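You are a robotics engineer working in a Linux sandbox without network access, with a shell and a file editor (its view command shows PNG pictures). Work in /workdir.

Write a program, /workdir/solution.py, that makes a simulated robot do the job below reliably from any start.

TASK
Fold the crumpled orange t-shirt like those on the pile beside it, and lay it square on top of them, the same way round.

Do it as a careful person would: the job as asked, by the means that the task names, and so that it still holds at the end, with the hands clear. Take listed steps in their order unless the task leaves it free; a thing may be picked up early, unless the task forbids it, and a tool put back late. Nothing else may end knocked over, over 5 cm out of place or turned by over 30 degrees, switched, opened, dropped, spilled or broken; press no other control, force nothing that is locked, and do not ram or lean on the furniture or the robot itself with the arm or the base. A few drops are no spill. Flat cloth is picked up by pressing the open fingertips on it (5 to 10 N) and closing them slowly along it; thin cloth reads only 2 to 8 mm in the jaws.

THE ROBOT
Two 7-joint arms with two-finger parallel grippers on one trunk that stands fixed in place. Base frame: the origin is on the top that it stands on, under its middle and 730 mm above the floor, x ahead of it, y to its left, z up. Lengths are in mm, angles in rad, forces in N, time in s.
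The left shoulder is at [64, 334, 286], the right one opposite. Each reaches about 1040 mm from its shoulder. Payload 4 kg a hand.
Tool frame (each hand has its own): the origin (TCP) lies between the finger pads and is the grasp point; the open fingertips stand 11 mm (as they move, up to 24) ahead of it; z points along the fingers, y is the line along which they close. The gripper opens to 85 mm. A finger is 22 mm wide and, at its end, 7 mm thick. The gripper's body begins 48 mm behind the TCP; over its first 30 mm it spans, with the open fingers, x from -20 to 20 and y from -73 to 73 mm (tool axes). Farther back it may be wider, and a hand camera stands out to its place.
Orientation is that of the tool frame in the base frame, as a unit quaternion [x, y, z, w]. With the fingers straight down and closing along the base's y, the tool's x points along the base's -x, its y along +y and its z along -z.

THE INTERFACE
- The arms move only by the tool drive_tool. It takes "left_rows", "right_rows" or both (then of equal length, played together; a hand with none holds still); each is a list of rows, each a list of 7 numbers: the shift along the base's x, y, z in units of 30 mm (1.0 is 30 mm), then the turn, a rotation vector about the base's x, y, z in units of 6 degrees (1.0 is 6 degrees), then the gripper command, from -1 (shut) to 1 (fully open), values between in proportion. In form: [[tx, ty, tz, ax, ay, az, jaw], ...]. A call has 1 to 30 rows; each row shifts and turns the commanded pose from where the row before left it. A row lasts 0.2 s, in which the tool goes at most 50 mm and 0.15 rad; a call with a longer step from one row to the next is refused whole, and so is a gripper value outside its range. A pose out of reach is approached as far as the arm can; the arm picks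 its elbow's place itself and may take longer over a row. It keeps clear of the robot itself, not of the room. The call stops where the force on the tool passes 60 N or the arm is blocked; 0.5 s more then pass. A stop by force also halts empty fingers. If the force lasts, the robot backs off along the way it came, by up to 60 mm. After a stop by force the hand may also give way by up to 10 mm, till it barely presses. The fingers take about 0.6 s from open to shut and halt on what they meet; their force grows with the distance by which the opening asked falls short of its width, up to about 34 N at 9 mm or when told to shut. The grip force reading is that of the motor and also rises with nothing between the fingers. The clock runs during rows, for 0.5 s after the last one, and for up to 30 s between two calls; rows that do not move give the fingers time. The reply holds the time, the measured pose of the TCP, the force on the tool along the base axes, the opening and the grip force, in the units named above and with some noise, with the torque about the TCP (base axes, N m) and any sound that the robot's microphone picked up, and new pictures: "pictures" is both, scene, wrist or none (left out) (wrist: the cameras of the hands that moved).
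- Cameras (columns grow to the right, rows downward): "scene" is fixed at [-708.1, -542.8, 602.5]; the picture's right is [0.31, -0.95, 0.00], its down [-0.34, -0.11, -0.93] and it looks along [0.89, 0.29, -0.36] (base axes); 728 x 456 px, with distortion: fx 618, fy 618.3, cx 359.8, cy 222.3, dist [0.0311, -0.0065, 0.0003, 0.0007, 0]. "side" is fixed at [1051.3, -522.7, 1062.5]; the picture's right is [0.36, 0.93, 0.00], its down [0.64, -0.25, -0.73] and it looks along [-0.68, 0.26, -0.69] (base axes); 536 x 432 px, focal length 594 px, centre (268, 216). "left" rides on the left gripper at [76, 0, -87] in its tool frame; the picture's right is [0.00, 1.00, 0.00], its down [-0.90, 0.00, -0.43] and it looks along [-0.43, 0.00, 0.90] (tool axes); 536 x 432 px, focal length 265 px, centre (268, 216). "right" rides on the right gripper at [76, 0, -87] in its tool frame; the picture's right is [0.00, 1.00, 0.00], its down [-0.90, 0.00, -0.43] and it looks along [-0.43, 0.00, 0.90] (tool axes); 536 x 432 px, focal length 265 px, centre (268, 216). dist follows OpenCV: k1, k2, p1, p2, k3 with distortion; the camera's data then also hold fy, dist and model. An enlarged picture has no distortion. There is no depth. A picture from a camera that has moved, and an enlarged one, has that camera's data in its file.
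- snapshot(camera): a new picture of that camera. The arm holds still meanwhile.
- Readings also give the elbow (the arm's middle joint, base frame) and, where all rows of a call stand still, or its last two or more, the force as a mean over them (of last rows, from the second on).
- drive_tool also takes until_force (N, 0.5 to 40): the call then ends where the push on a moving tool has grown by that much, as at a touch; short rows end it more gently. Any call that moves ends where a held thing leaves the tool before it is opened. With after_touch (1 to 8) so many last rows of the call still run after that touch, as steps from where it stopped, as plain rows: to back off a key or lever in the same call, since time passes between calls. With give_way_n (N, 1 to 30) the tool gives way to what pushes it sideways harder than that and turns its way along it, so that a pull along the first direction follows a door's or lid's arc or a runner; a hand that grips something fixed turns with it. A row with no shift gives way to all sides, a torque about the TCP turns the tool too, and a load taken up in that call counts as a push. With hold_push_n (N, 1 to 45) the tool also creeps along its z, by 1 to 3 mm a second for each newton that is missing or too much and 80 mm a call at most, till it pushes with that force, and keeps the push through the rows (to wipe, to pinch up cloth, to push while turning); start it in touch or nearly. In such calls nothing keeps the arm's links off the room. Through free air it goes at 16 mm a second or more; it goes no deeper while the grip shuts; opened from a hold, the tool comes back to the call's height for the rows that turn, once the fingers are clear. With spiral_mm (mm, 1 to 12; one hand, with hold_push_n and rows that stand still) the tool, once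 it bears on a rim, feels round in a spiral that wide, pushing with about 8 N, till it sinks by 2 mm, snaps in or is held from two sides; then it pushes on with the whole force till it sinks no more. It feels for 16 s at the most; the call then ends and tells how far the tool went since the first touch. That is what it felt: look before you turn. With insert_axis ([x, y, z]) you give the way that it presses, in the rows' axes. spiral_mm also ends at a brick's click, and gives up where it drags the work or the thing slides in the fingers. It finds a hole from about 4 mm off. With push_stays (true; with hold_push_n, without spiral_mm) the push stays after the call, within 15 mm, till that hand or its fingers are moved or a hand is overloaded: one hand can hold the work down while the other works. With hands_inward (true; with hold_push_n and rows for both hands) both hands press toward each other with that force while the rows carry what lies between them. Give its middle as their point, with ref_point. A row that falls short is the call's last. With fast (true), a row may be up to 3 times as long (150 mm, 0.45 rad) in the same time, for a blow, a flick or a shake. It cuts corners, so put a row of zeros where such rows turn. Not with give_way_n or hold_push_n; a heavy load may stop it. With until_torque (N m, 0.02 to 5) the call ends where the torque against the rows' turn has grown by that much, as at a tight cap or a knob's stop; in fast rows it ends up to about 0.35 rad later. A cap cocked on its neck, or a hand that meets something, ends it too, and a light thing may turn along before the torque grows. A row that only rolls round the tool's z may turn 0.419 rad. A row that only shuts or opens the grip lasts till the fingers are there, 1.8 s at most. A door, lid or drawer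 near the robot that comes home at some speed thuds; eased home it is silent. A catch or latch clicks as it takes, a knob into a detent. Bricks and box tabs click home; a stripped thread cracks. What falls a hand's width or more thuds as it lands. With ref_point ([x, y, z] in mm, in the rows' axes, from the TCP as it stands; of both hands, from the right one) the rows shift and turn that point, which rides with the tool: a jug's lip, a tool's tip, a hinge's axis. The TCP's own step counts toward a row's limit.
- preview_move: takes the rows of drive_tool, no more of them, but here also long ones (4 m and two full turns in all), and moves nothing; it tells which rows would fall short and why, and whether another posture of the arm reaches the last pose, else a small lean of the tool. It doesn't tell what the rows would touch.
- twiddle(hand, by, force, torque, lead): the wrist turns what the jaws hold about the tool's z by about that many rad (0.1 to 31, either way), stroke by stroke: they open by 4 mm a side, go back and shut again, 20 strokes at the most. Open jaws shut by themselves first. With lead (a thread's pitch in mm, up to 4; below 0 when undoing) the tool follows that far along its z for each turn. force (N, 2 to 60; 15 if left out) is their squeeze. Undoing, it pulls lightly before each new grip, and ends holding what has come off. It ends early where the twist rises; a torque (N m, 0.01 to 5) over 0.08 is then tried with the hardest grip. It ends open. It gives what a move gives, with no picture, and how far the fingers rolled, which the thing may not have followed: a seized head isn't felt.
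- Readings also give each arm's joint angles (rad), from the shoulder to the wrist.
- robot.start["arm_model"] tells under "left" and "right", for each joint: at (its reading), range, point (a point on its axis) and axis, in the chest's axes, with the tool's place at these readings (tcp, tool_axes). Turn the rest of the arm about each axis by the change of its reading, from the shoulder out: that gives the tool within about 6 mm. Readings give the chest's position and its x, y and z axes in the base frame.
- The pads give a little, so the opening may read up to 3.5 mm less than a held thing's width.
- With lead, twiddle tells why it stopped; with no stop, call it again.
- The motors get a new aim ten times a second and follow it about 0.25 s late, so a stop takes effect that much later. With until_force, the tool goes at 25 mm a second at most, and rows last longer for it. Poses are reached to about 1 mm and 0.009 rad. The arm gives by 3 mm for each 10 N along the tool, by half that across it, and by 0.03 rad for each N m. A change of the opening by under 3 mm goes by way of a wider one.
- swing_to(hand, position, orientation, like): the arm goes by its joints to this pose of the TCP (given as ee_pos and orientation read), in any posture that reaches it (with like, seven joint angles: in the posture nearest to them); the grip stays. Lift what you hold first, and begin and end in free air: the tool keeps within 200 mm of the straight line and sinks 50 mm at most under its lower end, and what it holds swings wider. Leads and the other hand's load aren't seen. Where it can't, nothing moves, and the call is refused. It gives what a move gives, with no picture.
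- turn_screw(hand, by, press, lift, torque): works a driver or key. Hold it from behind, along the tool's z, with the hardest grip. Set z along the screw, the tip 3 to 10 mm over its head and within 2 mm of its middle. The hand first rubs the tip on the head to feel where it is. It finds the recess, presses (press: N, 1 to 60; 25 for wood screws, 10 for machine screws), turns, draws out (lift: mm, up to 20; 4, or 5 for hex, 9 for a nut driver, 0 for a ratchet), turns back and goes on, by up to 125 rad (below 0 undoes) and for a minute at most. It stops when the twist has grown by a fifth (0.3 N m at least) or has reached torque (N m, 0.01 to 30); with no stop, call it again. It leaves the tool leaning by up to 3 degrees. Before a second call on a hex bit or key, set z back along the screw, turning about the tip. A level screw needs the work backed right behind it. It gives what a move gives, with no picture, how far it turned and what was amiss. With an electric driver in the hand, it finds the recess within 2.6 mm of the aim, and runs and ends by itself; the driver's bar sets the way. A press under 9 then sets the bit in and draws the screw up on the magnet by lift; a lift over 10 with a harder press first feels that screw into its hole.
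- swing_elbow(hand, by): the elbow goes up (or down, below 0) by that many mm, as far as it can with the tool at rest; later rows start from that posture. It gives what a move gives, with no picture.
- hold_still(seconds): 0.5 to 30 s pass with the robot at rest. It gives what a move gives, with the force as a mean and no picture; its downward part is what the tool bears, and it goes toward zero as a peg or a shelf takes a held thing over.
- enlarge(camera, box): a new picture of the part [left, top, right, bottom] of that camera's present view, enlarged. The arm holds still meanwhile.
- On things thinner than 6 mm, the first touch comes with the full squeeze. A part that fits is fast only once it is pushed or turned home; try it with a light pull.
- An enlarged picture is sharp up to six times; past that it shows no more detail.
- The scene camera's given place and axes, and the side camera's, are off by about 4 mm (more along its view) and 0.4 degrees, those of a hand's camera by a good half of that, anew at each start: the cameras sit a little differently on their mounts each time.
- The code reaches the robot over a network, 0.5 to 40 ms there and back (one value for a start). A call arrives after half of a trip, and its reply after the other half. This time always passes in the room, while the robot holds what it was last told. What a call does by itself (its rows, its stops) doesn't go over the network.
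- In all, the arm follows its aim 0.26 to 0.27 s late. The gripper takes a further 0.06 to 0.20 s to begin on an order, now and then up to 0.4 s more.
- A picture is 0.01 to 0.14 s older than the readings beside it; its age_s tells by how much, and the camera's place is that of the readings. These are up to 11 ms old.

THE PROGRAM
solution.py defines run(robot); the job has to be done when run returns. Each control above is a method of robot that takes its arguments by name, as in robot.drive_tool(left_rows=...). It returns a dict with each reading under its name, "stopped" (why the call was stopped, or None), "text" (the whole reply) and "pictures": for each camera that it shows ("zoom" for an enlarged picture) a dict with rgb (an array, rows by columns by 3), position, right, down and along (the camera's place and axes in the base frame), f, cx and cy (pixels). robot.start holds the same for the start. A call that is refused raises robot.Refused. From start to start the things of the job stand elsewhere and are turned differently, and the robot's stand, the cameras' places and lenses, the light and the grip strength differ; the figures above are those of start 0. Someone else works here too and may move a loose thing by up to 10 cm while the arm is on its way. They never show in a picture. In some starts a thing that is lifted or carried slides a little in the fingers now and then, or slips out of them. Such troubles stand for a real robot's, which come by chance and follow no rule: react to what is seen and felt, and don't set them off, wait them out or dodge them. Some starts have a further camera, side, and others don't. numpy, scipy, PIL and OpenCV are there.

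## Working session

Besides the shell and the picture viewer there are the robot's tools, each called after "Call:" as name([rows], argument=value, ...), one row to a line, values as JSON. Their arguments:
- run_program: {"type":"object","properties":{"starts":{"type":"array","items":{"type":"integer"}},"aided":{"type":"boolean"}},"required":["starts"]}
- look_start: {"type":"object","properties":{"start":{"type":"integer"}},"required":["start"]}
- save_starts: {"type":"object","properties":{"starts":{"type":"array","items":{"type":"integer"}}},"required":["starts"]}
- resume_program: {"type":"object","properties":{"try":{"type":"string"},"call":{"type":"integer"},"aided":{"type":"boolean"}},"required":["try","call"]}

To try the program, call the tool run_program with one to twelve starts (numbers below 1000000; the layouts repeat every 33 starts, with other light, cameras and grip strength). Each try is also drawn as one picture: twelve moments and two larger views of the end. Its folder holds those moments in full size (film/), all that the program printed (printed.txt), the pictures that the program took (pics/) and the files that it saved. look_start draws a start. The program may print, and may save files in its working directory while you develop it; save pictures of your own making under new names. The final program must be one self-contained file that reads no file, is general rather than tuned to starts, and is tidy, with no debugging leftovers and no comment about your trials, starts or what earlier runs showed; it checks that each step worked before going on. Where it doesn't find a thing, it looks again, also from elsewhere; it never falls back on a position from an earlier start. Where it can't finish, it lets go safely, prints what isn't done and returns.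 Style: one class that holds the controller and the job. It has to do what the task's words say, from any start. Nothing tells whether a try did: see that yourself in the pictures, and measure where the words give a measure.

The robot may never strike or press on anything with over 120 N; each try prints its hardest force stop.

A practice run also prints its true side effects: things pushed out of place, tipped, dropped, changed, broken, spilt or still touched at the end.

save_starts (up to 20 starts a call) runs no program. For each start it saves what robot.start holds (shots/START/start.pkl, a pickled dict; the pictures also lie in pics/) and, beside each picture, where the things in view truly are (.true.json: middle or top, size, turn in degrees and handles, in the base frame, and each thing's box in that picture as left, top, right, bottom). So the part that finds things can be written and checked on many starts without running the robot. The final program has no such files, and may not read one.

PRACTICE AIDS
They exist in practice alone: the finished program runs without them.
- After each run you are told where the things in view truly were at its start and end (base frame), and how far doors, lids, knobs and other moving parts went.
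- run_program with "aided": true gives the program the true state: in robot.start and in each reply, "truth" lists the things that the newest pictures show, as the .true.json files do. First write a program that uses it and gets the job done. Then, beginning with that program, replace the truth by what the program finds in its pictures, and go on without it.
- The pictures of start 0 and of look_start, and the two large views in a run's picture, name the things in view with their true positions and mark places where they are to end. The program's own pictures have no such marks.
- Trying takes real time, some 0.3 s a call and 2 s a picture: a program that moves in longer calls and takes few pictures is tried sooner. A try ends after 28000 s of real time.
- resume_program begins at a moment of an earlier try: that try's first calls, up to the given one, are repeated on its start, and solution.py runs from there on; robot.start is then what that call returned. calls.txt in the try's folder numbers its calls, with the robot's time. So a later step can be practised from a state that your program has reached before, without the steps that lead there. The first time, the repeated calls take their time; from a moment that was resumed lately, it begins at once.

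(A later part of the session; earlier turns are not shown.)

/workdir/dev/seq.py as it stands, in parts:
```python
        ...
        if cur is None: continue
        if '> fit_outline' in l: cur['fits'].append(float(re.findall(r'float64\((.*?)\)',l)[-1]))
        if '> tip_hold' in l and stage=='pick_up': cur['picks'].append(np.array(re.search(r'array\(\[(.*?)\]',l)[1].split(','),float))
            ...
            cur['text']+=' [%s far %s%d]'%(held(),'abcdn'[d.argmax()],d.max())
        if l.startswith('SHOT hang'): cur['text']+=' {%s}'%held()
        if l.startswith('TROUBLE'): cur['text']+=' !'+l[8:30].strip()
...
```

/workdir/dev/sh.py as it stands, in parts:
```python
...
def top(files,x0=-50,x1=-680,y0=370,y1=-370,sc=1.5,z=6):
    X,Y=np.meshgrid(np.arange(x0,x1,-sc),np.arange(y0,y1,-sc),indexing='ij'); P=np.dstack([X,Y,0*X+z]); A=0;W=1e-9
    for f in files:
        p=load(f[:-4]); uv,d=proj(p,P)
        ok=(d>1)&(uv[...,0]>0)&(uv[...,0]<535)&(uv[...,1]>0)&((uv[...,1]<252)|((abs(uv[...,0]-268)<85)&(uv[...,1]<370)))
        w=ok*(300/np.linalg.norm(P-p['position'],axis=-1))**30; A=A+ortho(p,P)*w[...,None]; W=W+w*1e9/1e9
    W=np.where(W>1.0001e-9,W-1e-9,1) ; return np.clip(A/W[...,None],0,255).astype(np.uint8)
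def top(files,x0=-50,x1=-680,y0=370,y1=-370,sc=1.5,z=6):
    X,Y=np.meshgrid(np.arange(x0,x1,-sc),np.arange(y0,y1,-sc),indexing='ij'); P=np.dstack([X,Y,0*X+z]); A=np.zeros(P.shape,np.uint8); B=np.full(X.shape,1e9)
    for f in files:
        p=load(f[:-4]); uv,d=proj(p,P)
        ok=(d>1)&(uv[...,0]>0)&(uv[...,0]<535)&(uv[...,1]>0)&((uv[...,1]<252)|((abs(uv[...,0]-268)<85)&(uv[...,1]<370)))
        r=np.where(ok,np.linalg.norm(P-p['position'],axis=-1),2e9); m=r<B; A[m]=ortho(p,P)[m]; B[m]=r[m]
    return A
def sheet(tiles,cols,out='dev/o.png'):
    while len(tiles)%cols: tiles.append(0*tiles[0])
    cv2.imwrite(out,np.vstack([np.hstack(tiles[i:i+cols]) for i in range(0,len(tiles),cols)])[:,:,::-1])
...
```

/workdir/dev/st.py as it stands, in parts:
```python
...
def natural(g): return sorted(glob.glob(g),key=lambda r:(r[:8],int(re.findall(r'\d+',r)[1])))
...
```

```bash
cd /workdir; cat dev/st.py; sed -n 380,425p runs/025_start182/log.txt | cut -c1-260
```

```text
# st.py RUNGLOB tags cols scale [x0 x1 y0 y1]: top views of the wrist pictures taken before each SHOT tag
import sys,glob,re; sys.path.insert(0,'dev')
import numpy as np,cv2
from sh import top,sheet
def stages(run):
    groups={}
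    for f in sorted(glob.glob(run+'/pics/*.png')):
        if '/000_' not in f and ('left' in f or 'right' in f): groups.setdefault(f.split('/')[-1][:3],[]).append(f)
    wr=list(groups.values()); k=-1; res={}; new=False; truth=None
    for l in open(run+'/log.txt'):
        if 'TRUTH {' in l: truth=eval(l[l.index('{'):])
        if l.startswith('#') and ("'camera': 'left'" in l or "'camera': 'right'" in l or 'pictures' in l): k+=1; new=True
        if l.startswith('SHOT') and new and k<len(wr):
            tag=l[5:].rsplit(' ',1)[0]
            while tag in res: tag+="'"
            res[tag]=(wr[k],truth); new=False
    return res
def natural(g): return sorted(glob.glob(g),key=lambda r:(r[:8],int(re.findall(r'\d+',r)[1])))
if __name__=='__main__':
    tiles=[]
    runs=[r for g in sys.argv[1].split(',') for r in natural(g)]
    x0,x1,y0,y1=map(float,sys.argv[5:9]) if len(sys.argv)>5 else (620,40,200,-440)
    sc=float(sys.argv[4])
    for run in runs:
        S=stages(run)
        for tag in sys.argv[2].split(','):
            if tag not in S: continue
            f,tr=S[tag]
            a=top(f,x0=x0,x1=x1,y0=y0,y1=y1,sc=sc,z=70 if tag.startswith(('end','laid','after lay')) else 6)
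            if tr:
                for n,p in zip('abcdn',tr['own_corners']+[tr['neck']]):
                    q=(int((y0-p[1])/sc),int((x0-p[0])/sc)); cv2.circle(a,q,2,(0,255,255),-1); cv2.putText(a,n,(q[0]+3,q[1]-3),0,.45,(0,255,255),1)
            cv2.putText(a,run[9:]+' '+tag,(4,16),0,.55,(0,255,0),1); tiles.append(a)
    sheet(tiles,int(sys.argv[3]))
     l [630. -26.  95.] [ 0.21  0.01 -0.01] err [-0.1 -1.3 -2.8] 0.2 F[-0.8, -0.3, 0.4] w2.0 g34.2 q[ 0.61  1.05  0.17  0.82 -0.16  1.26 -0.7 ] E13
     r [249. -13. 385.] [1.04 0.11 0.18] err [-0.1 -0.7  0.3] 0.3 F[-0.3, -0.2, 0.4] w85.1 g0.0 q[-0.34  0.03 -1.38  1.62  0.04  1.3  -0.01] E10
     TRUTH {'centre': [420.0, 8.0, 34.0], 'corners': [[171.0, -159.0, 9.0], [654.0, -19.0, 72.0], [578.0, 88.0, -47.0], [261.0, 152.0, 2.0]], 'top_z': 89.0, 'own_corners': [[261.0, 152.0, 2.0], [182.0, -159.0, 8.0], [371.0, 66.0, 1.0], [586.0, 72.0, -49.0]], '
SHOT trail 76
  > find_print (array([278.36,  36.47,   0.  ]), 0.0)
  > fit_outline (array([306.33, -36.86,   2.63]), np.float64(0.38674326415275573))
STAGE spread ['left']
#77 [1803 t=250.7 cpu 0.1] drive_tool n=13 {'fast': True}
     l [316. -74. 599.] [ 0.51  0.02 -0.5 ] err [126.7  64.5 -16.2] 7.6 F[-0.7, -0.8, -0.6] w2.0 g33.9 q[ 0.78  0.23 -0.01  0.75 -0.34  1.77 -1.44] E6
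     r [249. -13. 385.] [1.04 0.11 0.18] err [-0.3  0.   0.1] 0.2 F[-0.3, 0.1, 0.0] w85.1 g0.1 q[-0.34  0.03 -1.38  1.62  0.04  1.3  -0.01] E10
     ! left hand out of reach, approached as far as the arm can: row 10 (row 10: the arm would meet the other arm; short by 6.0 mm and 0.0 rad)
     TRUTH {'centre': [286.0, -119.0, 338.0], 'corners': [[174.0, -120.0, 163.0], [306.0, -220.0, 288.0], [390.0, -151.0, 448.0], [259.0, -34.0, 168.0]], 'top_z': 583.0, 'own_corners': [[259.0, -34.0, 168.0], [245.0, -83.0, 93.0], [286.0, -209.0, 260.0], [314.
TROUBLE an arm fell short of its aim
SHOT trouble 77
#78 snapshot {'camera': 'scene'}
     TRUTH {'centre': [286.0, -119.0, 338.0], 'corners': [[174.0, -120.0, 163.0], [306.0, -220.0, 288.0], [390.0, -151.0, 448.0], [259.0, -34.0, 168.0]], 'top_z': 583.0, 'own_corners': [[259.0, -34.0, 168.0], [245.0, -83.0, 93.0], [286.0, -209.0, 260.0], [314.
#79 snapshot {'camera': 'side'}
     TRUTH {'centre': [286.0, -120.0, 338.0], 'corners': [[172.0, -121.0, 164.0], [305.0, -220.0, 288.0], [390.0, -151.0, 448.0], [256.0, -36.0, 168.0]], 'top_z': 583.0, 'own_corners': [[256.0, -36.0, 168.0], [244.0, -85.0, 94.0], [285.0, -211.0, 260.0], [313.
#80 [1814 t=251.7 cpu 0.0] hold_still n=0 {}
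     l [316. -74. 599.] [ 0.51  0.02 -0.5 ] err [127.3  64.5 -16.4] 7.7 F[-0.7, 0.1, -0.9] w2.0 g33.4 q[ 0.78  0.24 -0.01  0.74 -0.34  1.77 -1.43] E7
     r [249. -13. 385.] [1.04 0.11 0.18] err [ 0.  -0.1  0. ] 0.0 F[-0.6, 0.7, -0.6] w85.1 g0.2 q[-0.34  0.03 -1.38  1.62  0.04  1.3  -0.01] E10
     TRUTH {'centre': [316.0, -99.0, 333.0], 'corners': [[244.0, -171.0, 161.0], [394.0, -131.0, 306.0], [388.0, -38.0, 448.0], [268.0, -14.0, 168.0]], 'top_z': 583.0, 'own_corners': [[268.0, -14.0, 168.0], [236.0, -77.0, 91.0], [376.0, -131.0, 248.0], [323.0,
#81 [1855 t=255.8 cpu 0.1] drive_tool n=14 {'fast': True}
     l [316. -73. 600.] [ 0.51  0.02 -0.51] err [0.  0.1 1.6] 0.5 F[0.5, 0.2, -0.1] w0.0 g27.5 q[ 0.78  0.23 -0.01  0.76 -0.34  1.76 -1.43] E8
     r [ 457. -336.  471.] [0.06 0.3  0.03] err [-38.7 104.8 -48.8] 17.7 F[-0.1, 0.6, -0.7] w40.5 g0.1 q[-0.49  0.01 -0.44  1.37 -0.04  1.47  0.11] E7
     ! stopped in row 14 (left hand): the held thing left the tool; the commanded pose is now the measured one
     TRUTH {'centre': [596.0, -484.0, -178.0], 'corners': [[476.0, -573.0, -403.0], [748.0, -496.0, -225.0], [635.0, -364.0, -345.0], [522.0, -391.0, -81.0]], 'top_z': 62.0, 'own_corners': [[635.0, -364.0, -345.0], [494.0, -558.0, -428.0], [741.0, -500.0, -223
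#82 [1873 t=257.1 cpu 0.0] drive_tool n=1 {}
     l [316. -73. 600.] [ 0.51  0.02 -0.51] err [-0.3  0.3  0.2] 0.1 F[0.4, 0.8, -0.5] w0.0 g26.8 q[ 0.78  0.23 -0.01  0.76 -0.34  1.76 -1.43] E8
     r [ 458. -334.  472.] [0.06 0.3  0.03] err [0.4 2.3 1.1] 0.3 F[-0.5, 0.4, -0.8] w42.5 g0.1 q[-0.49  0.01 -0.44  1.37 -0.04  1.47  0.11] E7
     TRUTH {'centre': [730.0, -553.0, -717.0], 'corners': [[481.0, -609.0, -727.0], [927.0, -671.0, -727.0], [885.0, -506.0, -724.0], [562.0, -410.0, -725.0]], 'top_z': -682.0, 'own_corners': [[627.0, -379.0, -712.0], [473.0, -569.0, -728.0], [821.0, -566.0, -
#83 [1877 t=258.9 cpu 0.0] swing_to n=0 {}
     l [316. -73. 600.] [ 0.51  0.02 -0.51] err [ 0.1 -0.1 -0.1] 0.0 F[-0.9, -0.9, -0.8] w0.0 g27.3 q[ 0.78  0.23 -0.01  0.75 -0.34  1.76 -1.43] E8
     r [ 496. -442.  520.] [-0.25  0.29 -0.07] err [  38.5 -107.8   47.9] 17.9 F[0.3, -0.3, 0.3] w42.5 g0.1 q[-0.26  0.16 -0.01  1.04 -0.    1.64  0.01] E9
     TRUTH {'centre': [730.0, -553.0, -717.0], 'corners': [[481.0, -609.0, -727.0], [927.0, -671.0, -727.0], [885.0, -506.0, -724.0], [562.0, -410.0, -725.0]], 'top_z': -682.0, 'own_corners': [[627.0, -379.0, -712.0], [473.0, -569.0, -728.0], [821.0, -566.0, -
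#84 [1882 t=261.3 cpu 0.0] drive_tool n=9 {'pictures': 'wrist', 'fast': True}
     l [165. -49. 386.] [-1.3   0.07 -0.28] err [-0.   0.7  1.1] 0.3 F[-0.3, -0.4, -0.7] w85.5 g0.0 q[ 0.96 -0.01 -0.33  1.65 -0.01  1.21  0.02] E3
     r [ 496. -442.  520.] [-0.26  0.29 -0.08] err [ 0.1 -0.2  0.2] 0.4 F[-0.7, -0.9, -0.4] w42.5 g0.1 q[-0.26  0.16 -0.01  1.03  0.    1.65 -0.  ] E11
     TRUTH {'centre': [730.0, -553.0, -717.0], 'corners': [[481.0, -609.0, -727.0], [927.0, -671.0, -727.0], [885.0, -506.0, -724.0], [562.0, -410.0, -725.0]], 'top_z': -682.0, 'own_corners': [[627.0, -379.0, -712.0], [473.0, -569.0, -728.0], [821.0, -566.0, -
SHOT after spread 84
  > find_print (array([ 189., -138.,    0.]), 0.0)
TROUBLE the shirt is not where it was
SHOT trouble 84
#85 snapshot {'camera': 'scene'}
     TRUTH {'centre': [730.0, -553.0, -717.0], 'corners': [[481.0, -609.0, -727.0], [927.0, -671.0, -727.0], [885.0, -506.0, -724.0], [562.0, -410.0, -725.0]], 'top_z': -682.0, 'own_corners': [[627.0, -379.0, -712.0], [473.0, -569.0, -728.0], [821.0, -566.0, -
#86 snapshot {'camera': 'side'}
```

View /workdir/dev/o.png

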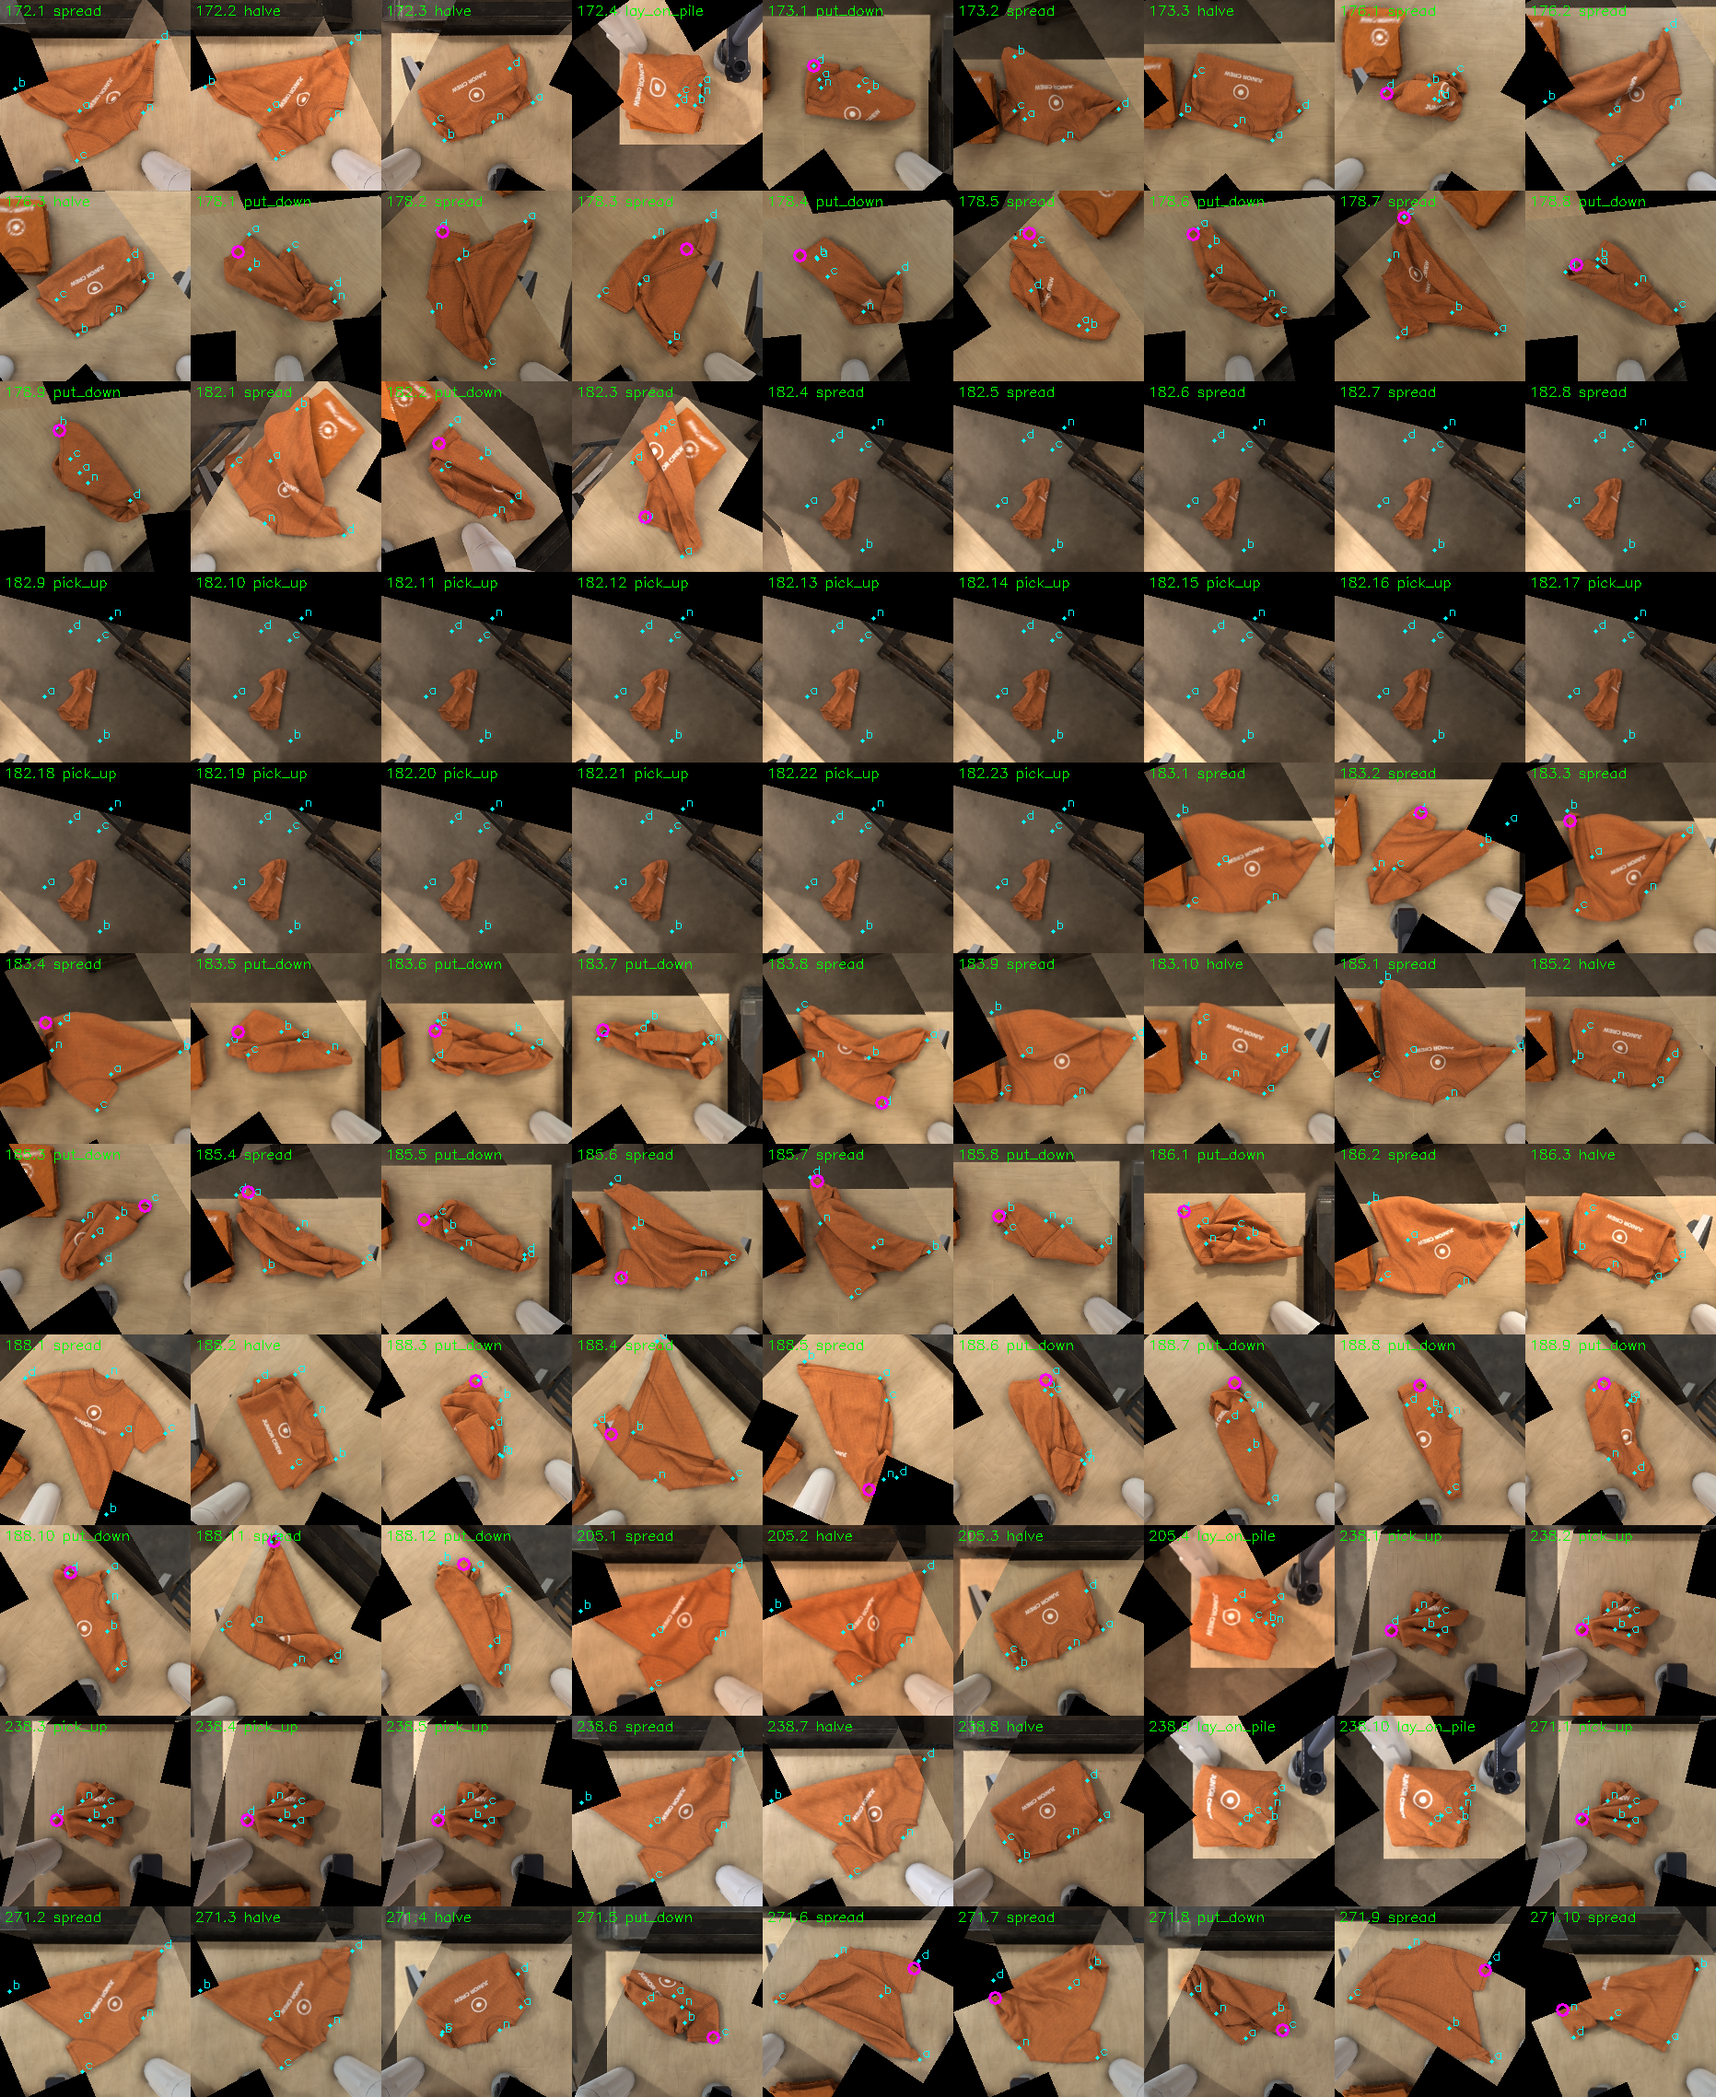

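```bash
cd /workdir; cat > dev/ex.py <<'E'
import sys,re; sys.path.insert(0,'dev')
from st import *
tiles=[]; R=380; sc=2.4
for run in [r for g in sys.argv[1].split(',') for r in natural('runs/'+g)]:
    groups={}
    for f in sorted(glob.glob(run+'/pics/*.png')):
        if '/000_' not in f and ('left' in f[-10:] or 'right' in f[-10:]): groups.setdefault(f.split('/')[-1].split('_')[0],[]).append(f)
    wr=[groups[k] for k in sorted(groups,key=int)]; k=-1; hang=False; i=-1; pend=None
    for l in open(run+'/log.txt'):
        if 'TRUTH {' in l: tr=eval(l[l.index('{'):])
        if l.startswith('#') and 'pictures' in l: k+=1
        if l.startswith('SHOT after'): i+=1
        if l.startswith('STAGE'): hang=False
        if l.startswith('SHOT hang'): hang=True
        if l.startswith('SHOT trail') and hang: pend=(wr[k],tr,i)
        if pend and '> fit_outline' in l:
            s=float(re.findall(r'float64\((.*?)\)',l)[-1]); f,tr,i_=pend; pend=None
            cx,cy=tr['centre'][:2]; x0,y0=cx+R,cy+R; a=top(f,x0=x0,x1=cx-R,y0=y0,y1=cy-R,sc=sc,z=6); px=lambda p:(int((y0-p[1])/sc),int((x0-p[0])/sc))
            for n,p in zip('abcdn',tr['own_corners']+[tr['neck']]):
                q=px(p); cv2.circle(a,q,2,(0,255,255),-1); cv2.putText(a,n,(q[0]+3,q[1]-3),0,.45,(0,255,255),1)
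            cv2.putText(a,'%s.%d %.2f'%(run[14:],i_,s),(4,16),0,.5,(0,255,0),1); tiles.append(a)
sheet(tiles,6)
E
python3 dev/ex.py '025_*'
```

```text
(no output)
```

View /workdir/dev/o.png

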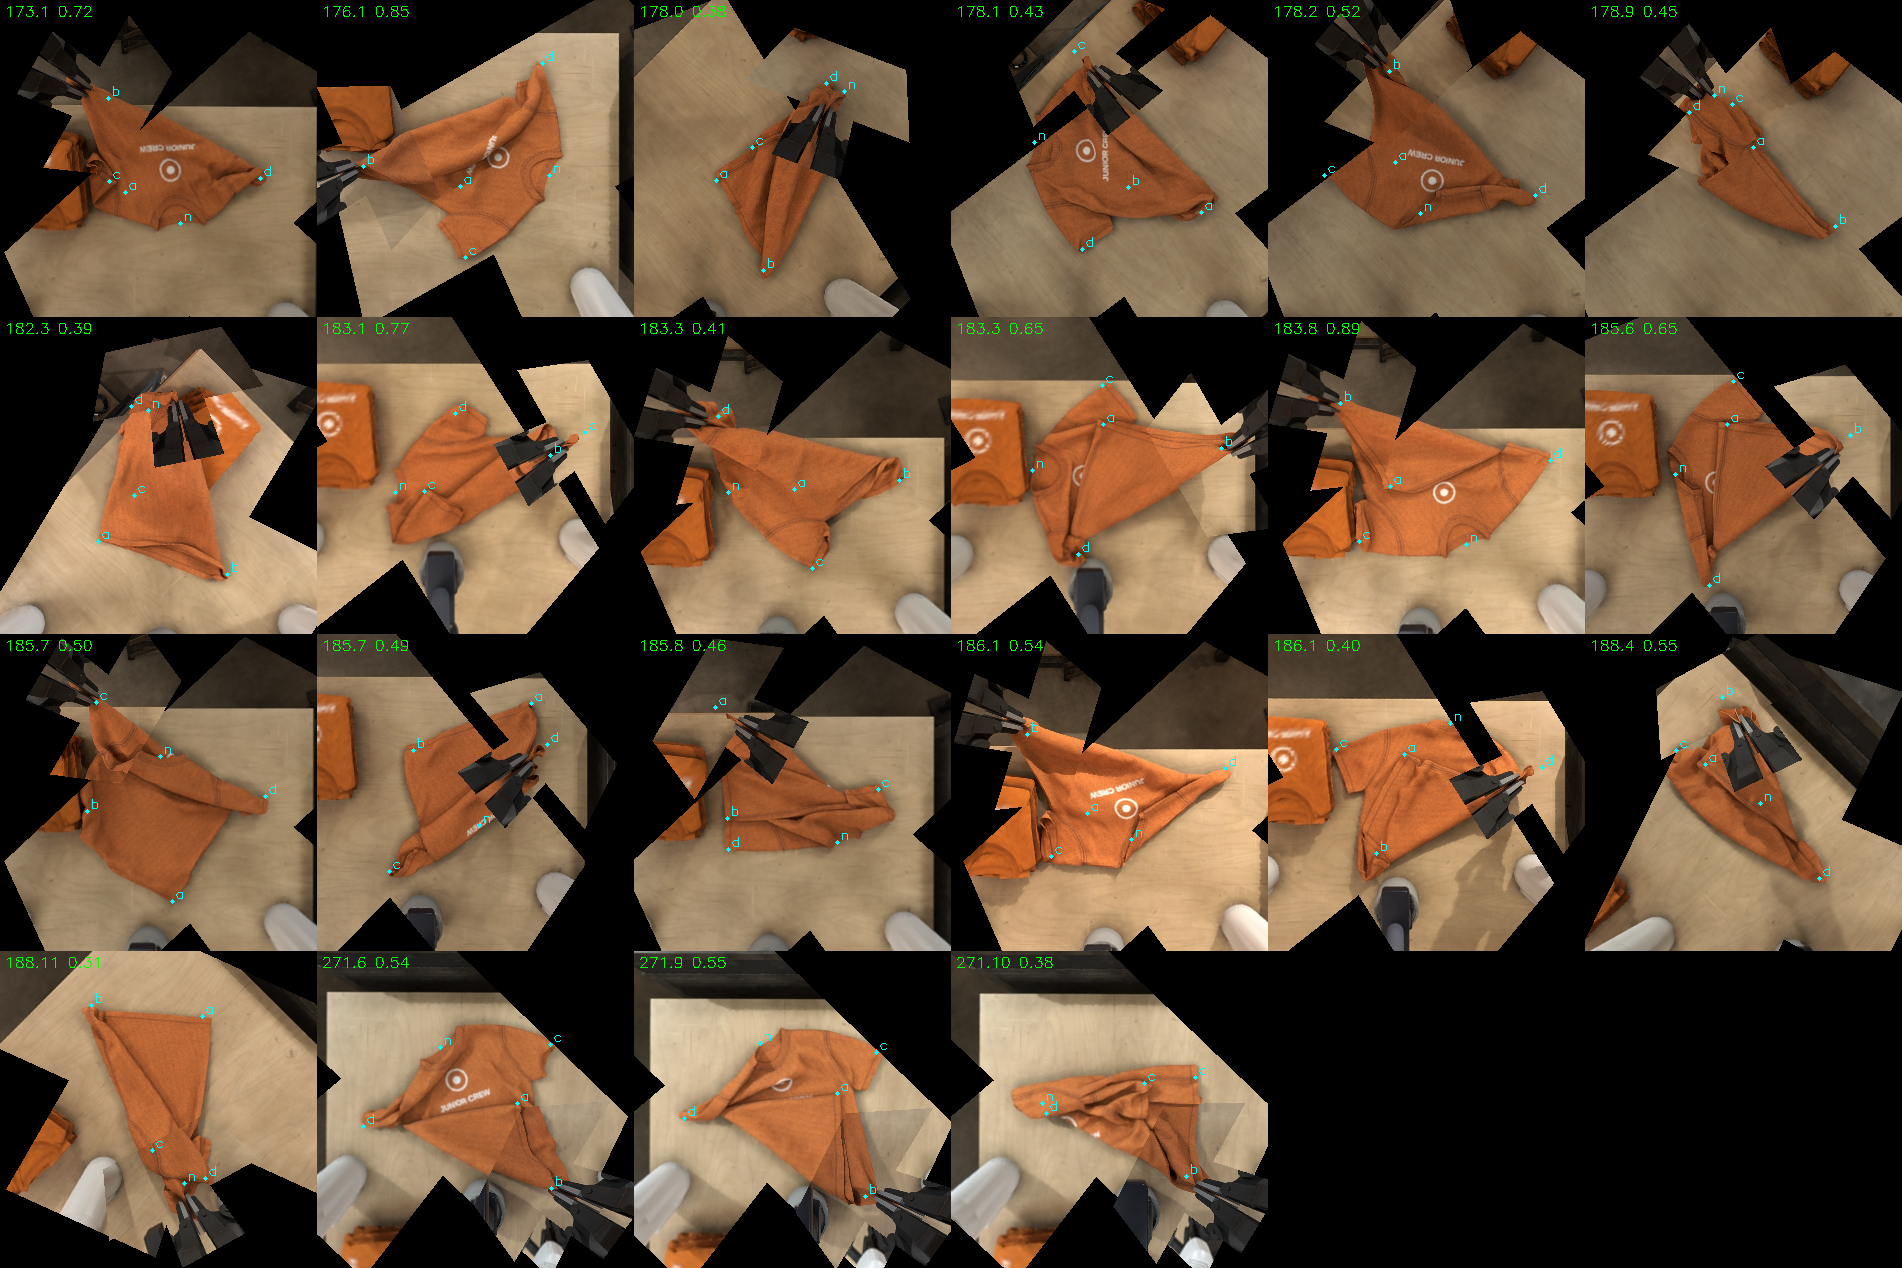

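```bash
cd /workdir; sed -n 90,106p runs/025_start238/log.txt | grep -v TRUTH | cut -c1-260; echo; sed -n 367,405p runs/025_start238/log.txt | grep -v TRUTH | cut -c1-260; echo ======172; grep -n "STAGE" runs/025_start172/log.txt
```

```text
STAGE pick_up [1]
  > fit_outline (array([ 39.87, 152.41,   1.87]), np.float64(0.5887206727129821))
  > fit_outline (array([260.2 ,  64.78,   0.35]), np.float64(0.6023477746513703))
  > tip_hold (array([158.49, 298.85]), np.float64(1.8012966922014326))
#19 [69 t=62.2 cpu 3.2] drive_tool n=6 {'pictures': 'wrist', 'fast': True}
     l [496. 441. 520.] [0.25 0.29 0.07] err [-0.1 -0.  -0.1] 0.2 F[0.0, 0.6, 0.0] w85.2 g0.0 q[-0.23  0.16  0.04  1.04 -0.01  1.65  0.01] E5
     r [171. 291. 106.] [ 1.77 -0.03  0.01] err [12.6 -7.8 14.5] 2.3 F[-0.1, -0.2, -0.6] w85.2 g0.0 q[ 1.26  0.96 -0.28  1.02  0.22  1.19  0.26] E47
     ! right hand out of reach, approached as far as the arm can: row 6 (row 6: the arm would meet the other arm; short by 20.0 mm and 0.035 rad)
SHOT hover pick_up 19
#20 [71 t=64.1 cpu 0.0] drive_tool n=13 {}
     l [496. 441. 520.] [0.25 0.29 0.07] err [-0.   0.1 -0.3] 0.2 F[-0.5, 0.0, 0.2] w85.2 g0.0 q[-0.23  0.16  0.04  1.04 -0.01  1.65  0.01] E5
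     r [170. 292.  62.] [ 1.77 -0.03  0.01] err [11.7 -6.4 41.6] 2.6 F[-0.2, 0.3, -1.0] w40.5 g0.0 q[ 1.26  1.01 -0.27  1.05  0.23  1.1   0.26] E47
     ! right hand out of reach, approached as far as the arm can: row 3 (row 3: the arm would meet the robot's body; short by 14.0 mm and 0.0 rad)
TROUBLE an arm fell short of its aim
SHOT trouble 20

STAGE halve [array([ 281.52, -206.52,   -2.08])]
    option ['left', 'right'] [[131.6, -187.5, 1.1], [375.5, -324.9, 1.1]] -> [[161.9, 180.0, 0.5], [298.5, -58.7, 0.5]] 80 79 24.0 [45, 70]
    option ['right', 'left'] [[133.5, -184.0, 1.1], [376.6, -323.1, -2.1]] -> [[266.9, -17.0, 2.5], [422.6, 209.8, -0.6]] 47 47 28.0 [0, 40]
    option ['right', 'left'] [[133.5, -184.0, 1.1], [376.6, -323.1, 1.1]] -> [[266.9, -17.0, 2.5], [422.6, 209.8, 2.5]] 343 194 22.0 [24, 23]
#73 [399 t=177.2 cpu 0.3] drive_tool n=11 {'pictures': 'wrist', 'fast': True}
     l [ 132. -187.   92.] [ 1.05 -0.    0.  ] err [0.8 0.9 0.5] 0.5 F[-0.5, -1.0, -0.3] w85.0 g0.0 q[ 1.72  0.76  0.49  1.54 -0.42  0.95 -2.14] E81
     r [ 388. -334.  108.] [ 1.04 -0.01  0.03] err [12.9 -9.1 17.1] 2.1 F[0.1, 0.5, -0.4] w85.2 g0.1 q[-0.47  0.44 -0.56  2.15  0.34  0.65  0.72] E78
SHOT hover halve 73
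#74 [423 t=180.4 cpu 0.0] drive_tool n=13 {}
     l [ 133. -189.   26.] [ 1.05 -0.   -0.01] err [ 1.1 -1.6  6.3] 0.6 F[-0.2, -0.1, 8.3] w3.1 g42.1 q[ 1.69  0.86  0.44  1.59 -0.48  0.79 -2.1 ] E79
     r [ 390. -335.   37.] [ 1.04 -0.02  0.03] err [14.1 -9.8 16.7] 2.3 F[0.7, -0.7, 0.1] w0.2 g34.1 q[-0.33  0.61 -0.39  2.21  0.48  0.42  0.6 ] E74
#75 [439 t=182.0 cpu 0.0] drive_tool n=4 {}
     l [ 132. -187.   77.] [ 1.05 -0.   -0.  ] err [0.8 0.4 0.9] 0.3 F[-0.6, 0.0, -0.1] w3.1 g42.2 q[ 1.71  0.78  0.48  1.56 -0.43  0.91 -2.14] E80
     r [ 390. -334.   94.] [ 1.04 -0.01  0.03] err [14.5 -9.6 17.5] 2.1 F[-0.2, 0.2, -0.4] w0.2 g33.2 q[-0.44  0.48 -0.52  2.16  0.37  0.6   0.69] E81
#76 [472 t=185.8 cpu 0.0] drive_tool n=14 {}
     l [ 133. -188.   27.] [ 1.05 -0.   -0.  ] err [ 1.  -0.3  5.7] 0.3 F[-1.2, 1.8, 8.1] w3.1 g41.8 q[ 1.69  0.86  0.44  1.58 -0.47  0.8  -2.1 ] E80
     r [ 390. -334.   38.] [ 1.04 -0.01  0.03] err [14.  -9.5 17.6] 2.3 F[0.0, -0.4, 0.7] w0.2 g33.5 q[-0.33  0.61 -0.39  2.21  0.48  0.42  0.59] E73
#77 [485 t=187.1 cpu 0.0] drive_tool n=4 {}
     l [ 132. -188.   78.] [ 1.05 -0.   -0.  ] err [ 0.7 -0.5  1.9] 0.3 F[1.1, 0.4, -0.5] w3.1 g41.6 q[ 1.71  0.78  0.48  1.56 -0.43  0.91 -2.14] E77
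     r [ 389. -334.   93.] [ 1.04 -0.01  0.03] err [13.2 -9.6 17.4] 2.2 F[0.1, 0.3, 0.3] w0.2 g34.0 q[-0.44  0.48 -0.53  2.16  0.37  0.6   0.7 ] E82
#78 [520 t=191.1 cpu 0.0] drive_tool n=14 {}
     l [ 132. -188.   27.] [ 1.05 -0.   -0.  ] err [ 0.5 -0.9  5.7] 0.3 F[-0.2, 1.7, 9.4] w3.1 g41.1 q[ 1.69  0.86  0.44  1.58 -0.47  0.8  -2.11] E77
     r [ 390. -335.   37.] [ 1.04 -0.01  0.03] err [14.  -9.8 17.4] 2.3 F[-0.1, 0.4, 0.4] w0.2 g30.2 q[-0.33  0.61 -0.39  2.21  0.48  0.41  0.6 ] E72
#79 [532 t=192.4 cpu 0.0] drive_tool n=4 {}
     l [ 132. -187.   78.] [ 1.05 -0.   -0.  ] err [-0.1  0.6  2.3] 0.3 F[-0.5, 0.6, -0.6] w3.1 g42.1 q[ 1.72  0.78  0.49  1.56 -0.44  0.91 -2.13] E78
     r [ 390. -335.   94.] [ 1.04 -0.01  0.03] err [14.  -9.9 17.7] 2.1 F[-0.2, 0.4, 0.0] w0.2 g29.9 q[-0.44  0.48 -0.53  2.16  0.37  0.6   0.7 ] E83
#80 [548 t=195.0 cpu 0.0] drive_tool n=6 {}
     l [ 133. -187.  137.] [ 1.05 -0.   -0.  ] err [1.5 0.3 1.1] 0.2 F[0.3, 0.2, -0.1] w24.2 g0.0 q[ 1.74  0.7   0.53  1.5  -0.39  1.05 -2.17] E79
     r [ 390. -334.  155.] [ 1.04 -0.01  0.03] err [14.3 -9.4 18.6] 2.1 F[0.8, 1.0, 0.6] w24.0 g0.1 q[-0.56  0.35 -0.65  2.08  0.26  0.8   0.79] E76
TROUBLE an arm fell short of its aim
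SHOT trouble 80
======172
90:STAGE pick_up [1]
108:STAGE spread ['right']
154:STAGE halve [array([ 282.71, -195.93,   -2.1 ])]
222:STAGE halve [array([ 266.83, -198.34,   -2.2 ])]
278:STAGE lay_on_pile [array([266.94,  76.05,  -2.65]), 0.0]
```

```bash
cd /workdir; awk '/STAGE spread/{f=1} f{print} /TROUBLE/{if(f)exit}' runs/025_start172/log.txt | grep -v TRUTH | cut -c1-240
```

```text
STAGE spread ['right']
#22 [125 t=70.9 cpu 0.0] drive_tool n=10 {'fast': True}
     l [497. 442. 520.] [0.25 0.29 0.08] err [ 0.9  0.2 -0.3] 0.2 F[0.0, -0.1, -1.1] w85.0 g0.1 q[-0.23  0.16  0.03  1.04 -0.    1.64  0.  ] E4
     r [305.  32. 628.] [1.02 0.22 0.38] err [10.4 -9.3 13. ] 1.4 F[0.5, 0.1, -1.2] w3.3 g8.0 q[ 0.86  0.17 -0.12  0.68 -0.02  1.85  0.04] E12
#23 [160 t=75.6 cpu 0.0] drive_tool n=20 {'pictures': 'wrist', 'fast': True}
     l [275.  28. 279.] [-0.95  0.18 -0.24] err [-1.3 -0.9 -1.3] 0.5 F[-0.2, 1.0, -1.2] w85.0 g0.0 q[ 0.4   0.   -0.54  2.    0.01  0.84  0.  ] E5
     r [ 396. -323.  321.] [ 1.01 -0.01  0.02] err [ 9.2 -5.7 10.9] 1.5 F[-0.2, 0.0, -1.6] w3.3 g8.2 q[ 0.22  0.08  0.24  1.74 -0.04  1.34  1.04] E2
SHOT trail 23
  > find_print (array([319.66, -55.91,   0.  ]), 0.0)
  > tip_hold (array([308.17, -25.96]), np.float64(1.9218586631912236))
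#24 [172 t=77.1 cpu 0.1] drive_tool n=4 {'pictures': 'wrist', 'fast': True}
     l [308. -27.  90.] [-1.22 -0.   -0.  ] err [ 0.3 -0.6 -0.7] 0.3 F[-0.4, 0.1, -0.1] w85.0 g0.1 q[ 0.64  0.63 -0.46  1.84  0.39  0.75 -0.1 ] E81
     r [ 396. -324.  321.] [ 1.01 -0.01  0.02] err [ 9.3 -5.9 11. ] 1.5 F[0.0, 0.0, 0.5] w3.3 g8.3 q[ 0.22  0.08  0.24  1.74 -0.04  1.34  1.04] E2
SHOT hover spread 24
#25 [196 t=80.2 cpu 0.0] drive_tool n=13 {}
     l [310. -28.  26.] [-1.22  0.   -0.  ] err [ 2.3 -1.5  6.3] 0.5 F[-0.1, 0.4, 12.8] w2.5 g9.2 q[ 0.71  0.75 -0.38  1.88  0.47  0.59 -0.17] E80
     r [ 396. -323.  321.] [ 1.01 -0.01  0.02] err [ 9.3 -5.7 11. ] 1.5 F[-0.5, -1.0, 0.0] w3.3 g8.1 q[ 0.22  0.08  0.24  1.74 -0.04  1.34  1.04] E2
#26 [206 t=81.6 cpu 0.0] drive_tool n=4 {}
     l [309. -26.  77.] [-1.22  0.   -0.  ] err [ 0.6 -0.1  0.7] 0.4 F[0.2, -0.2, 0.1] w2.0 g9.1 q[ 0.65  0.66 -0.46  1.86  0.43  0.72 -0.13] E86
     r [ 396. -323.  321.] [ 1.01 -0.01  0.02] err [ 9.3 -5.7 10.9] 1.5 F[-0.6, -0.1, 0.7] w3.3 g8.3 q[ 0.22  0.08  0.24  1.74 -0.04  1.34  1.04] E2
    option ['left', 'right'] [[308.2, -26.0, -1.2], [386.3, -317.6, 1.0]] -> [[325.5, 144.8, -1.3], [443.0, -321.5, -1.3]] 21 21 30.0 [24, 19]
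  drape ['left', 'right'] [[325.5, 144.8, -1.3], [443.0, -321.5, -1.3]] least margin 30.0 at (np.int64(24), np.int64(19)) lean 0.35
#27 [238 t=84.6 cpu 0.0] drive_tool n=12 {'pictures': 'wrist', 'fast': True}
     l [ 27.  70. 401.] [-1.32  0.   -0.  ] err [-0.8  0.1  1. ] 0.3 F[0.3, -0.1, -1.1] w2.0 g9.3 q[ 0.7  -0.17 -0.79  1.66 -0.12  1.6  -0.17] E62
     r [ 155. -404.  412.] [-1.34 -0.21  0.18] err [ 9.7 -7.3 11.8] 1.7 F[0.8, -1.2, -0.7] w3.3 g7.9 q[-0.39 -0.27  0.19  1.78  0.02  1.9  -0.76] E37
SHOT hang spread 27
  pile band 0.02 0.79 [0. 0.]
#28 [275 t=88.6 cpu 0.1] drive_tool n=15 {}
     l [326. 144. 159.] [-1.32  0.   -0.  ] err [ 0.8 -0.7  0.8] 0.2 F[-0.8, -0.3, 0.1] w23.8 g0.1 q[ 0.32  0.27 -0.35  2.11  0.13  0.78  0.57] E38
     r [ 453. -328.  170.] [-1.34  0.02 -0.  ] err [10.1 -6.9 12.5] 1.6 F[-0.1, -0.5, 0.5] w23.6 g0.1 q[-0.11  0.36 -0.14  1.91  0.07  0.86 -1.41] E23
#29 [278 t=90.9 cpu 0.0] drive_tool n=6 {'pictures': 'wrist', 'fast': True}
     l [223. -73. 385.] [-1.19  0.15 -0.36] err [ 1.2 -1.4  0. ] 0.1 F[0.3, -0.3, 0.6] w85.2 g0.0 q[ 0.61  0.03 -0.58  1.66  0.02  1.07 -0.01] E12
     r [ 506. -448.  532.] [-0.26  0.3  -0.05] err [10.3 -7.2 12.2] 1.7 F[0.4, -0.8, -0.2] w23.6 g0.1 q[-0.47  0.21 -0.27  0.95  0.04  1.68 -0.04] E23
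SHOT after spread 29
  > find_print (array([ 256.22, -203.52,   -2.23]), np.float32(0.31201807))
  extents [[-98.0, 42.0], [-148.0, 85.0], [-229.0, 90.0], [-266.0, 74.0], [-302.0, 56.0]] widths [[-149.0, 196.0], [-265.0, 230.0], [-184.0, 219.0], [-115.0, 124.0]] abcdn [[93.0, -97.0], [169.0, -322.0], [235.0, 1.0], [-265.0, -28.0], [-37
  > find_print (array([ 256.22, -203.52,   -2.23]), np.float32(0.31201807))
  > fit_outline (array([ 282.71, -195.93,   -2.1 ]), np.float64(0.7885829117943255))
STAGE halve [array([ 282.71, -195.93,   -2.1 ])]
    option ['left', 'right'] [[133.1, -174.1, 1.0], [374.5, -316.0, 1.0]] -> [[159.8, 178.1, 0.5], [291.7, -63.2, 0.5]] 79 78 24.0 [45, 70]
    option ['left', 'right'] [[133.1, -174.1, -2.1], [374.5, -316.0, 1.0]] -> [[159.8, 178.1, -2.6], [291.7, -63.2, 0.5]] 79 77 9.0 [0, 16]
    option ['right', 'left'] [[134.9, -171.0, 1.0], [375.3, -314.6, -2.1]] -> [[260.1, -16.2, 2.5], [420.3, 207.4, -0.6]] 46 46 22.0 [0, 40]
#30 [282 t=94.4 cpu 0.3] drive_tool n=11 {'pictures': 'wrist', 'fast': True}
     l [ 134. -174.   91.] [ 1.04 -0.    0.01] err [ 0.9  0.1 -0. ] 0.5 F[-0.1, 0.0, -0.3] w85.2 g0.0 q[ 1.72  0.74  0.49  1.59 -0.41  0.92 -2.12] E79
     r [ 384. -323.  102.] [ 1.02 -0.02  0.02] err [ 9.9 -6.6 11.1] 1.7 F[-0.6, 0.0, -0.4] w85.0 g0.2 q[-0.37  0.44 -0.48  2.17  0.3   0.62  0.7 ] E69
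SHOT hover halve 30
#31 [304 t=97.6 cpu 0.0] drive_tool n=13 {}
     l [ 134. -177.   26.] [ 1.04 -0.   -0.  ] err [ 1.3 -2.5  6.1] 0.1 F[0.8, 0.6, 9.4] w4.1 g7.9 q[ 1.68  0.85  0.43  1.63 -0.47  0.77 -2.08] E77
     r [ 385. -323.   32.] [ 1.03 -0.01  0.02] err [10.5 -7.4 11.8] 1.5 F[-0.5, -0.7, 0.5] w0.0 g0.0 q[-0.24  0.6  -0.32  2.24  0.45  0.37  0.58] E62
#32 [319 t=98.9 cpu 0.0] drive_tool n=4 {}
     l [ 134. -174.   76.] [ 1.04 -0.    0.  ] err [0.9 0.4 0.3] 0.2 F[0.6, -0.4, 0.8] w4.1 g7.2 q[ 1.71  0.76  0.47  1.6  -0.42  0.88 -2.12] E78
     r [ 385. -323.   88.] [ 1.02 -0.01  0.02] err [10.2 -7.4 12. ] 1.5 F[-0.3, 0.1, -0.1] w0.0 g0.0 q[-0.34  0.47 -0.45  2.19  0.34  0.56  0.67] E70
#33 [351 t=102.7 cpu 0.0] drive_tool n=14 {}
     l [ 134. -175.   26.] [ 1.04 -0.    0.  ] err [ 1.2 -1.3  5.5] 0.2 F[0.0, 2.5, 9.8] w4.1 g7.3 q[ 1.68  0.84  0.43  1.63 -0.46  0.77 -2.08] E77
     r [ 385. -323.   32.] [ 1.03 -0.01  0.02] err [10.8 -7.2 12.4] 1.6 F[-0.2, -1.3, 0.0] w0.0 g17.1 q[-0.24  0.61 -0.32  2.23  0.45  0.38  0.58] E62
#34 [362 t=104.0 cpu 0.0] drive_tool n=4 {}
     l [ 134. -174.   76.] [ 1.04 -0.    0.  ] err [1.  0.4 0.5] 0.1 F[0.2, 0.2, -0.7] w4.1 g7.8 q[ 1.71  0.76  0.47  1.6  -0.42  0.88 -2.12] E80
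     r [ 385. -323.   89.] [ 1.03 -0.01  0.02] err [10.1 -7.  13. ] 1.5 F[0.1, -0.9, 0.4] w0.0 g17.0 q[-0.35  0.47 -0.46  2.19  0.34  0.57  0.67] E69
#35 [399 t=108.5 cpu 0.0] drive_tool n=14 {}
     l [ 134. -175.   26.] [ 1.04 -0.   -0.  ] err [ 1.1 -1.   5.5] 0.2 F[-0.6, 0.1, 9.8] w4.1 g7.4 q[ 1.68  0.84  0.43  1.63 -0.46  0.77 -2.08] E74
     r [ 385. -324.   32.] [ 1.02 -0.01  0.02] err [10.6 -7.5 12.3] 1.7 F[0.5, 0.8, 0.0] w0.0 g31.4 q[-0.24  0.6  -0.32  2.23  0.45  0.37  0.57] E63
#36 [412 t=110.0 cpu 0.0] drive_tool n=4 {}
     l [ 134. -174.   77.] [ 1.04 -0.    0.  ] err [ 0.9 -0.   0.9] 0.2 F[0.9, 0.7, 0.2] w4.1 g7.4 q[ 1.72  0.76  0.49  1.6  -0.43  0.89 -2.11] E79
     r [ 385. -323.   88.] [ 1.02 -0.01  0.02] err [10.3 -7.2 11.7] 1.4 F[-0.4, 0.5, -0.3] w0.0 g31.0 q[-0.35  0.47 -0.45  2.19  0.34  0.56  0.67] E70
#37 [430 t=112.7 cpu 0.0] drive_tool n=6 {}
     l [ 133. -175.  137.] [ 1.04 -0.    0.  ] err [-0.1 -0.5  1.1] 0.1 F[1.1, 0.3, 0.3] w24.1 g0.1 q[ 1.74  0.68  0.53  1.54 -0.38  1.03 -2.15] E76
     r [ 385. -323.  149.] [ 1.02 -0.01  0.02] err [10.4 -6.8 12.9] 1.4 F[0.0, -0.2, -0.3] w24.4 g0.0 q[-0.44  0.33 -0.55  2.11  0.22  0.76  0.78] E63
TROUBLE the fingers do not get hold of the cloth
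```

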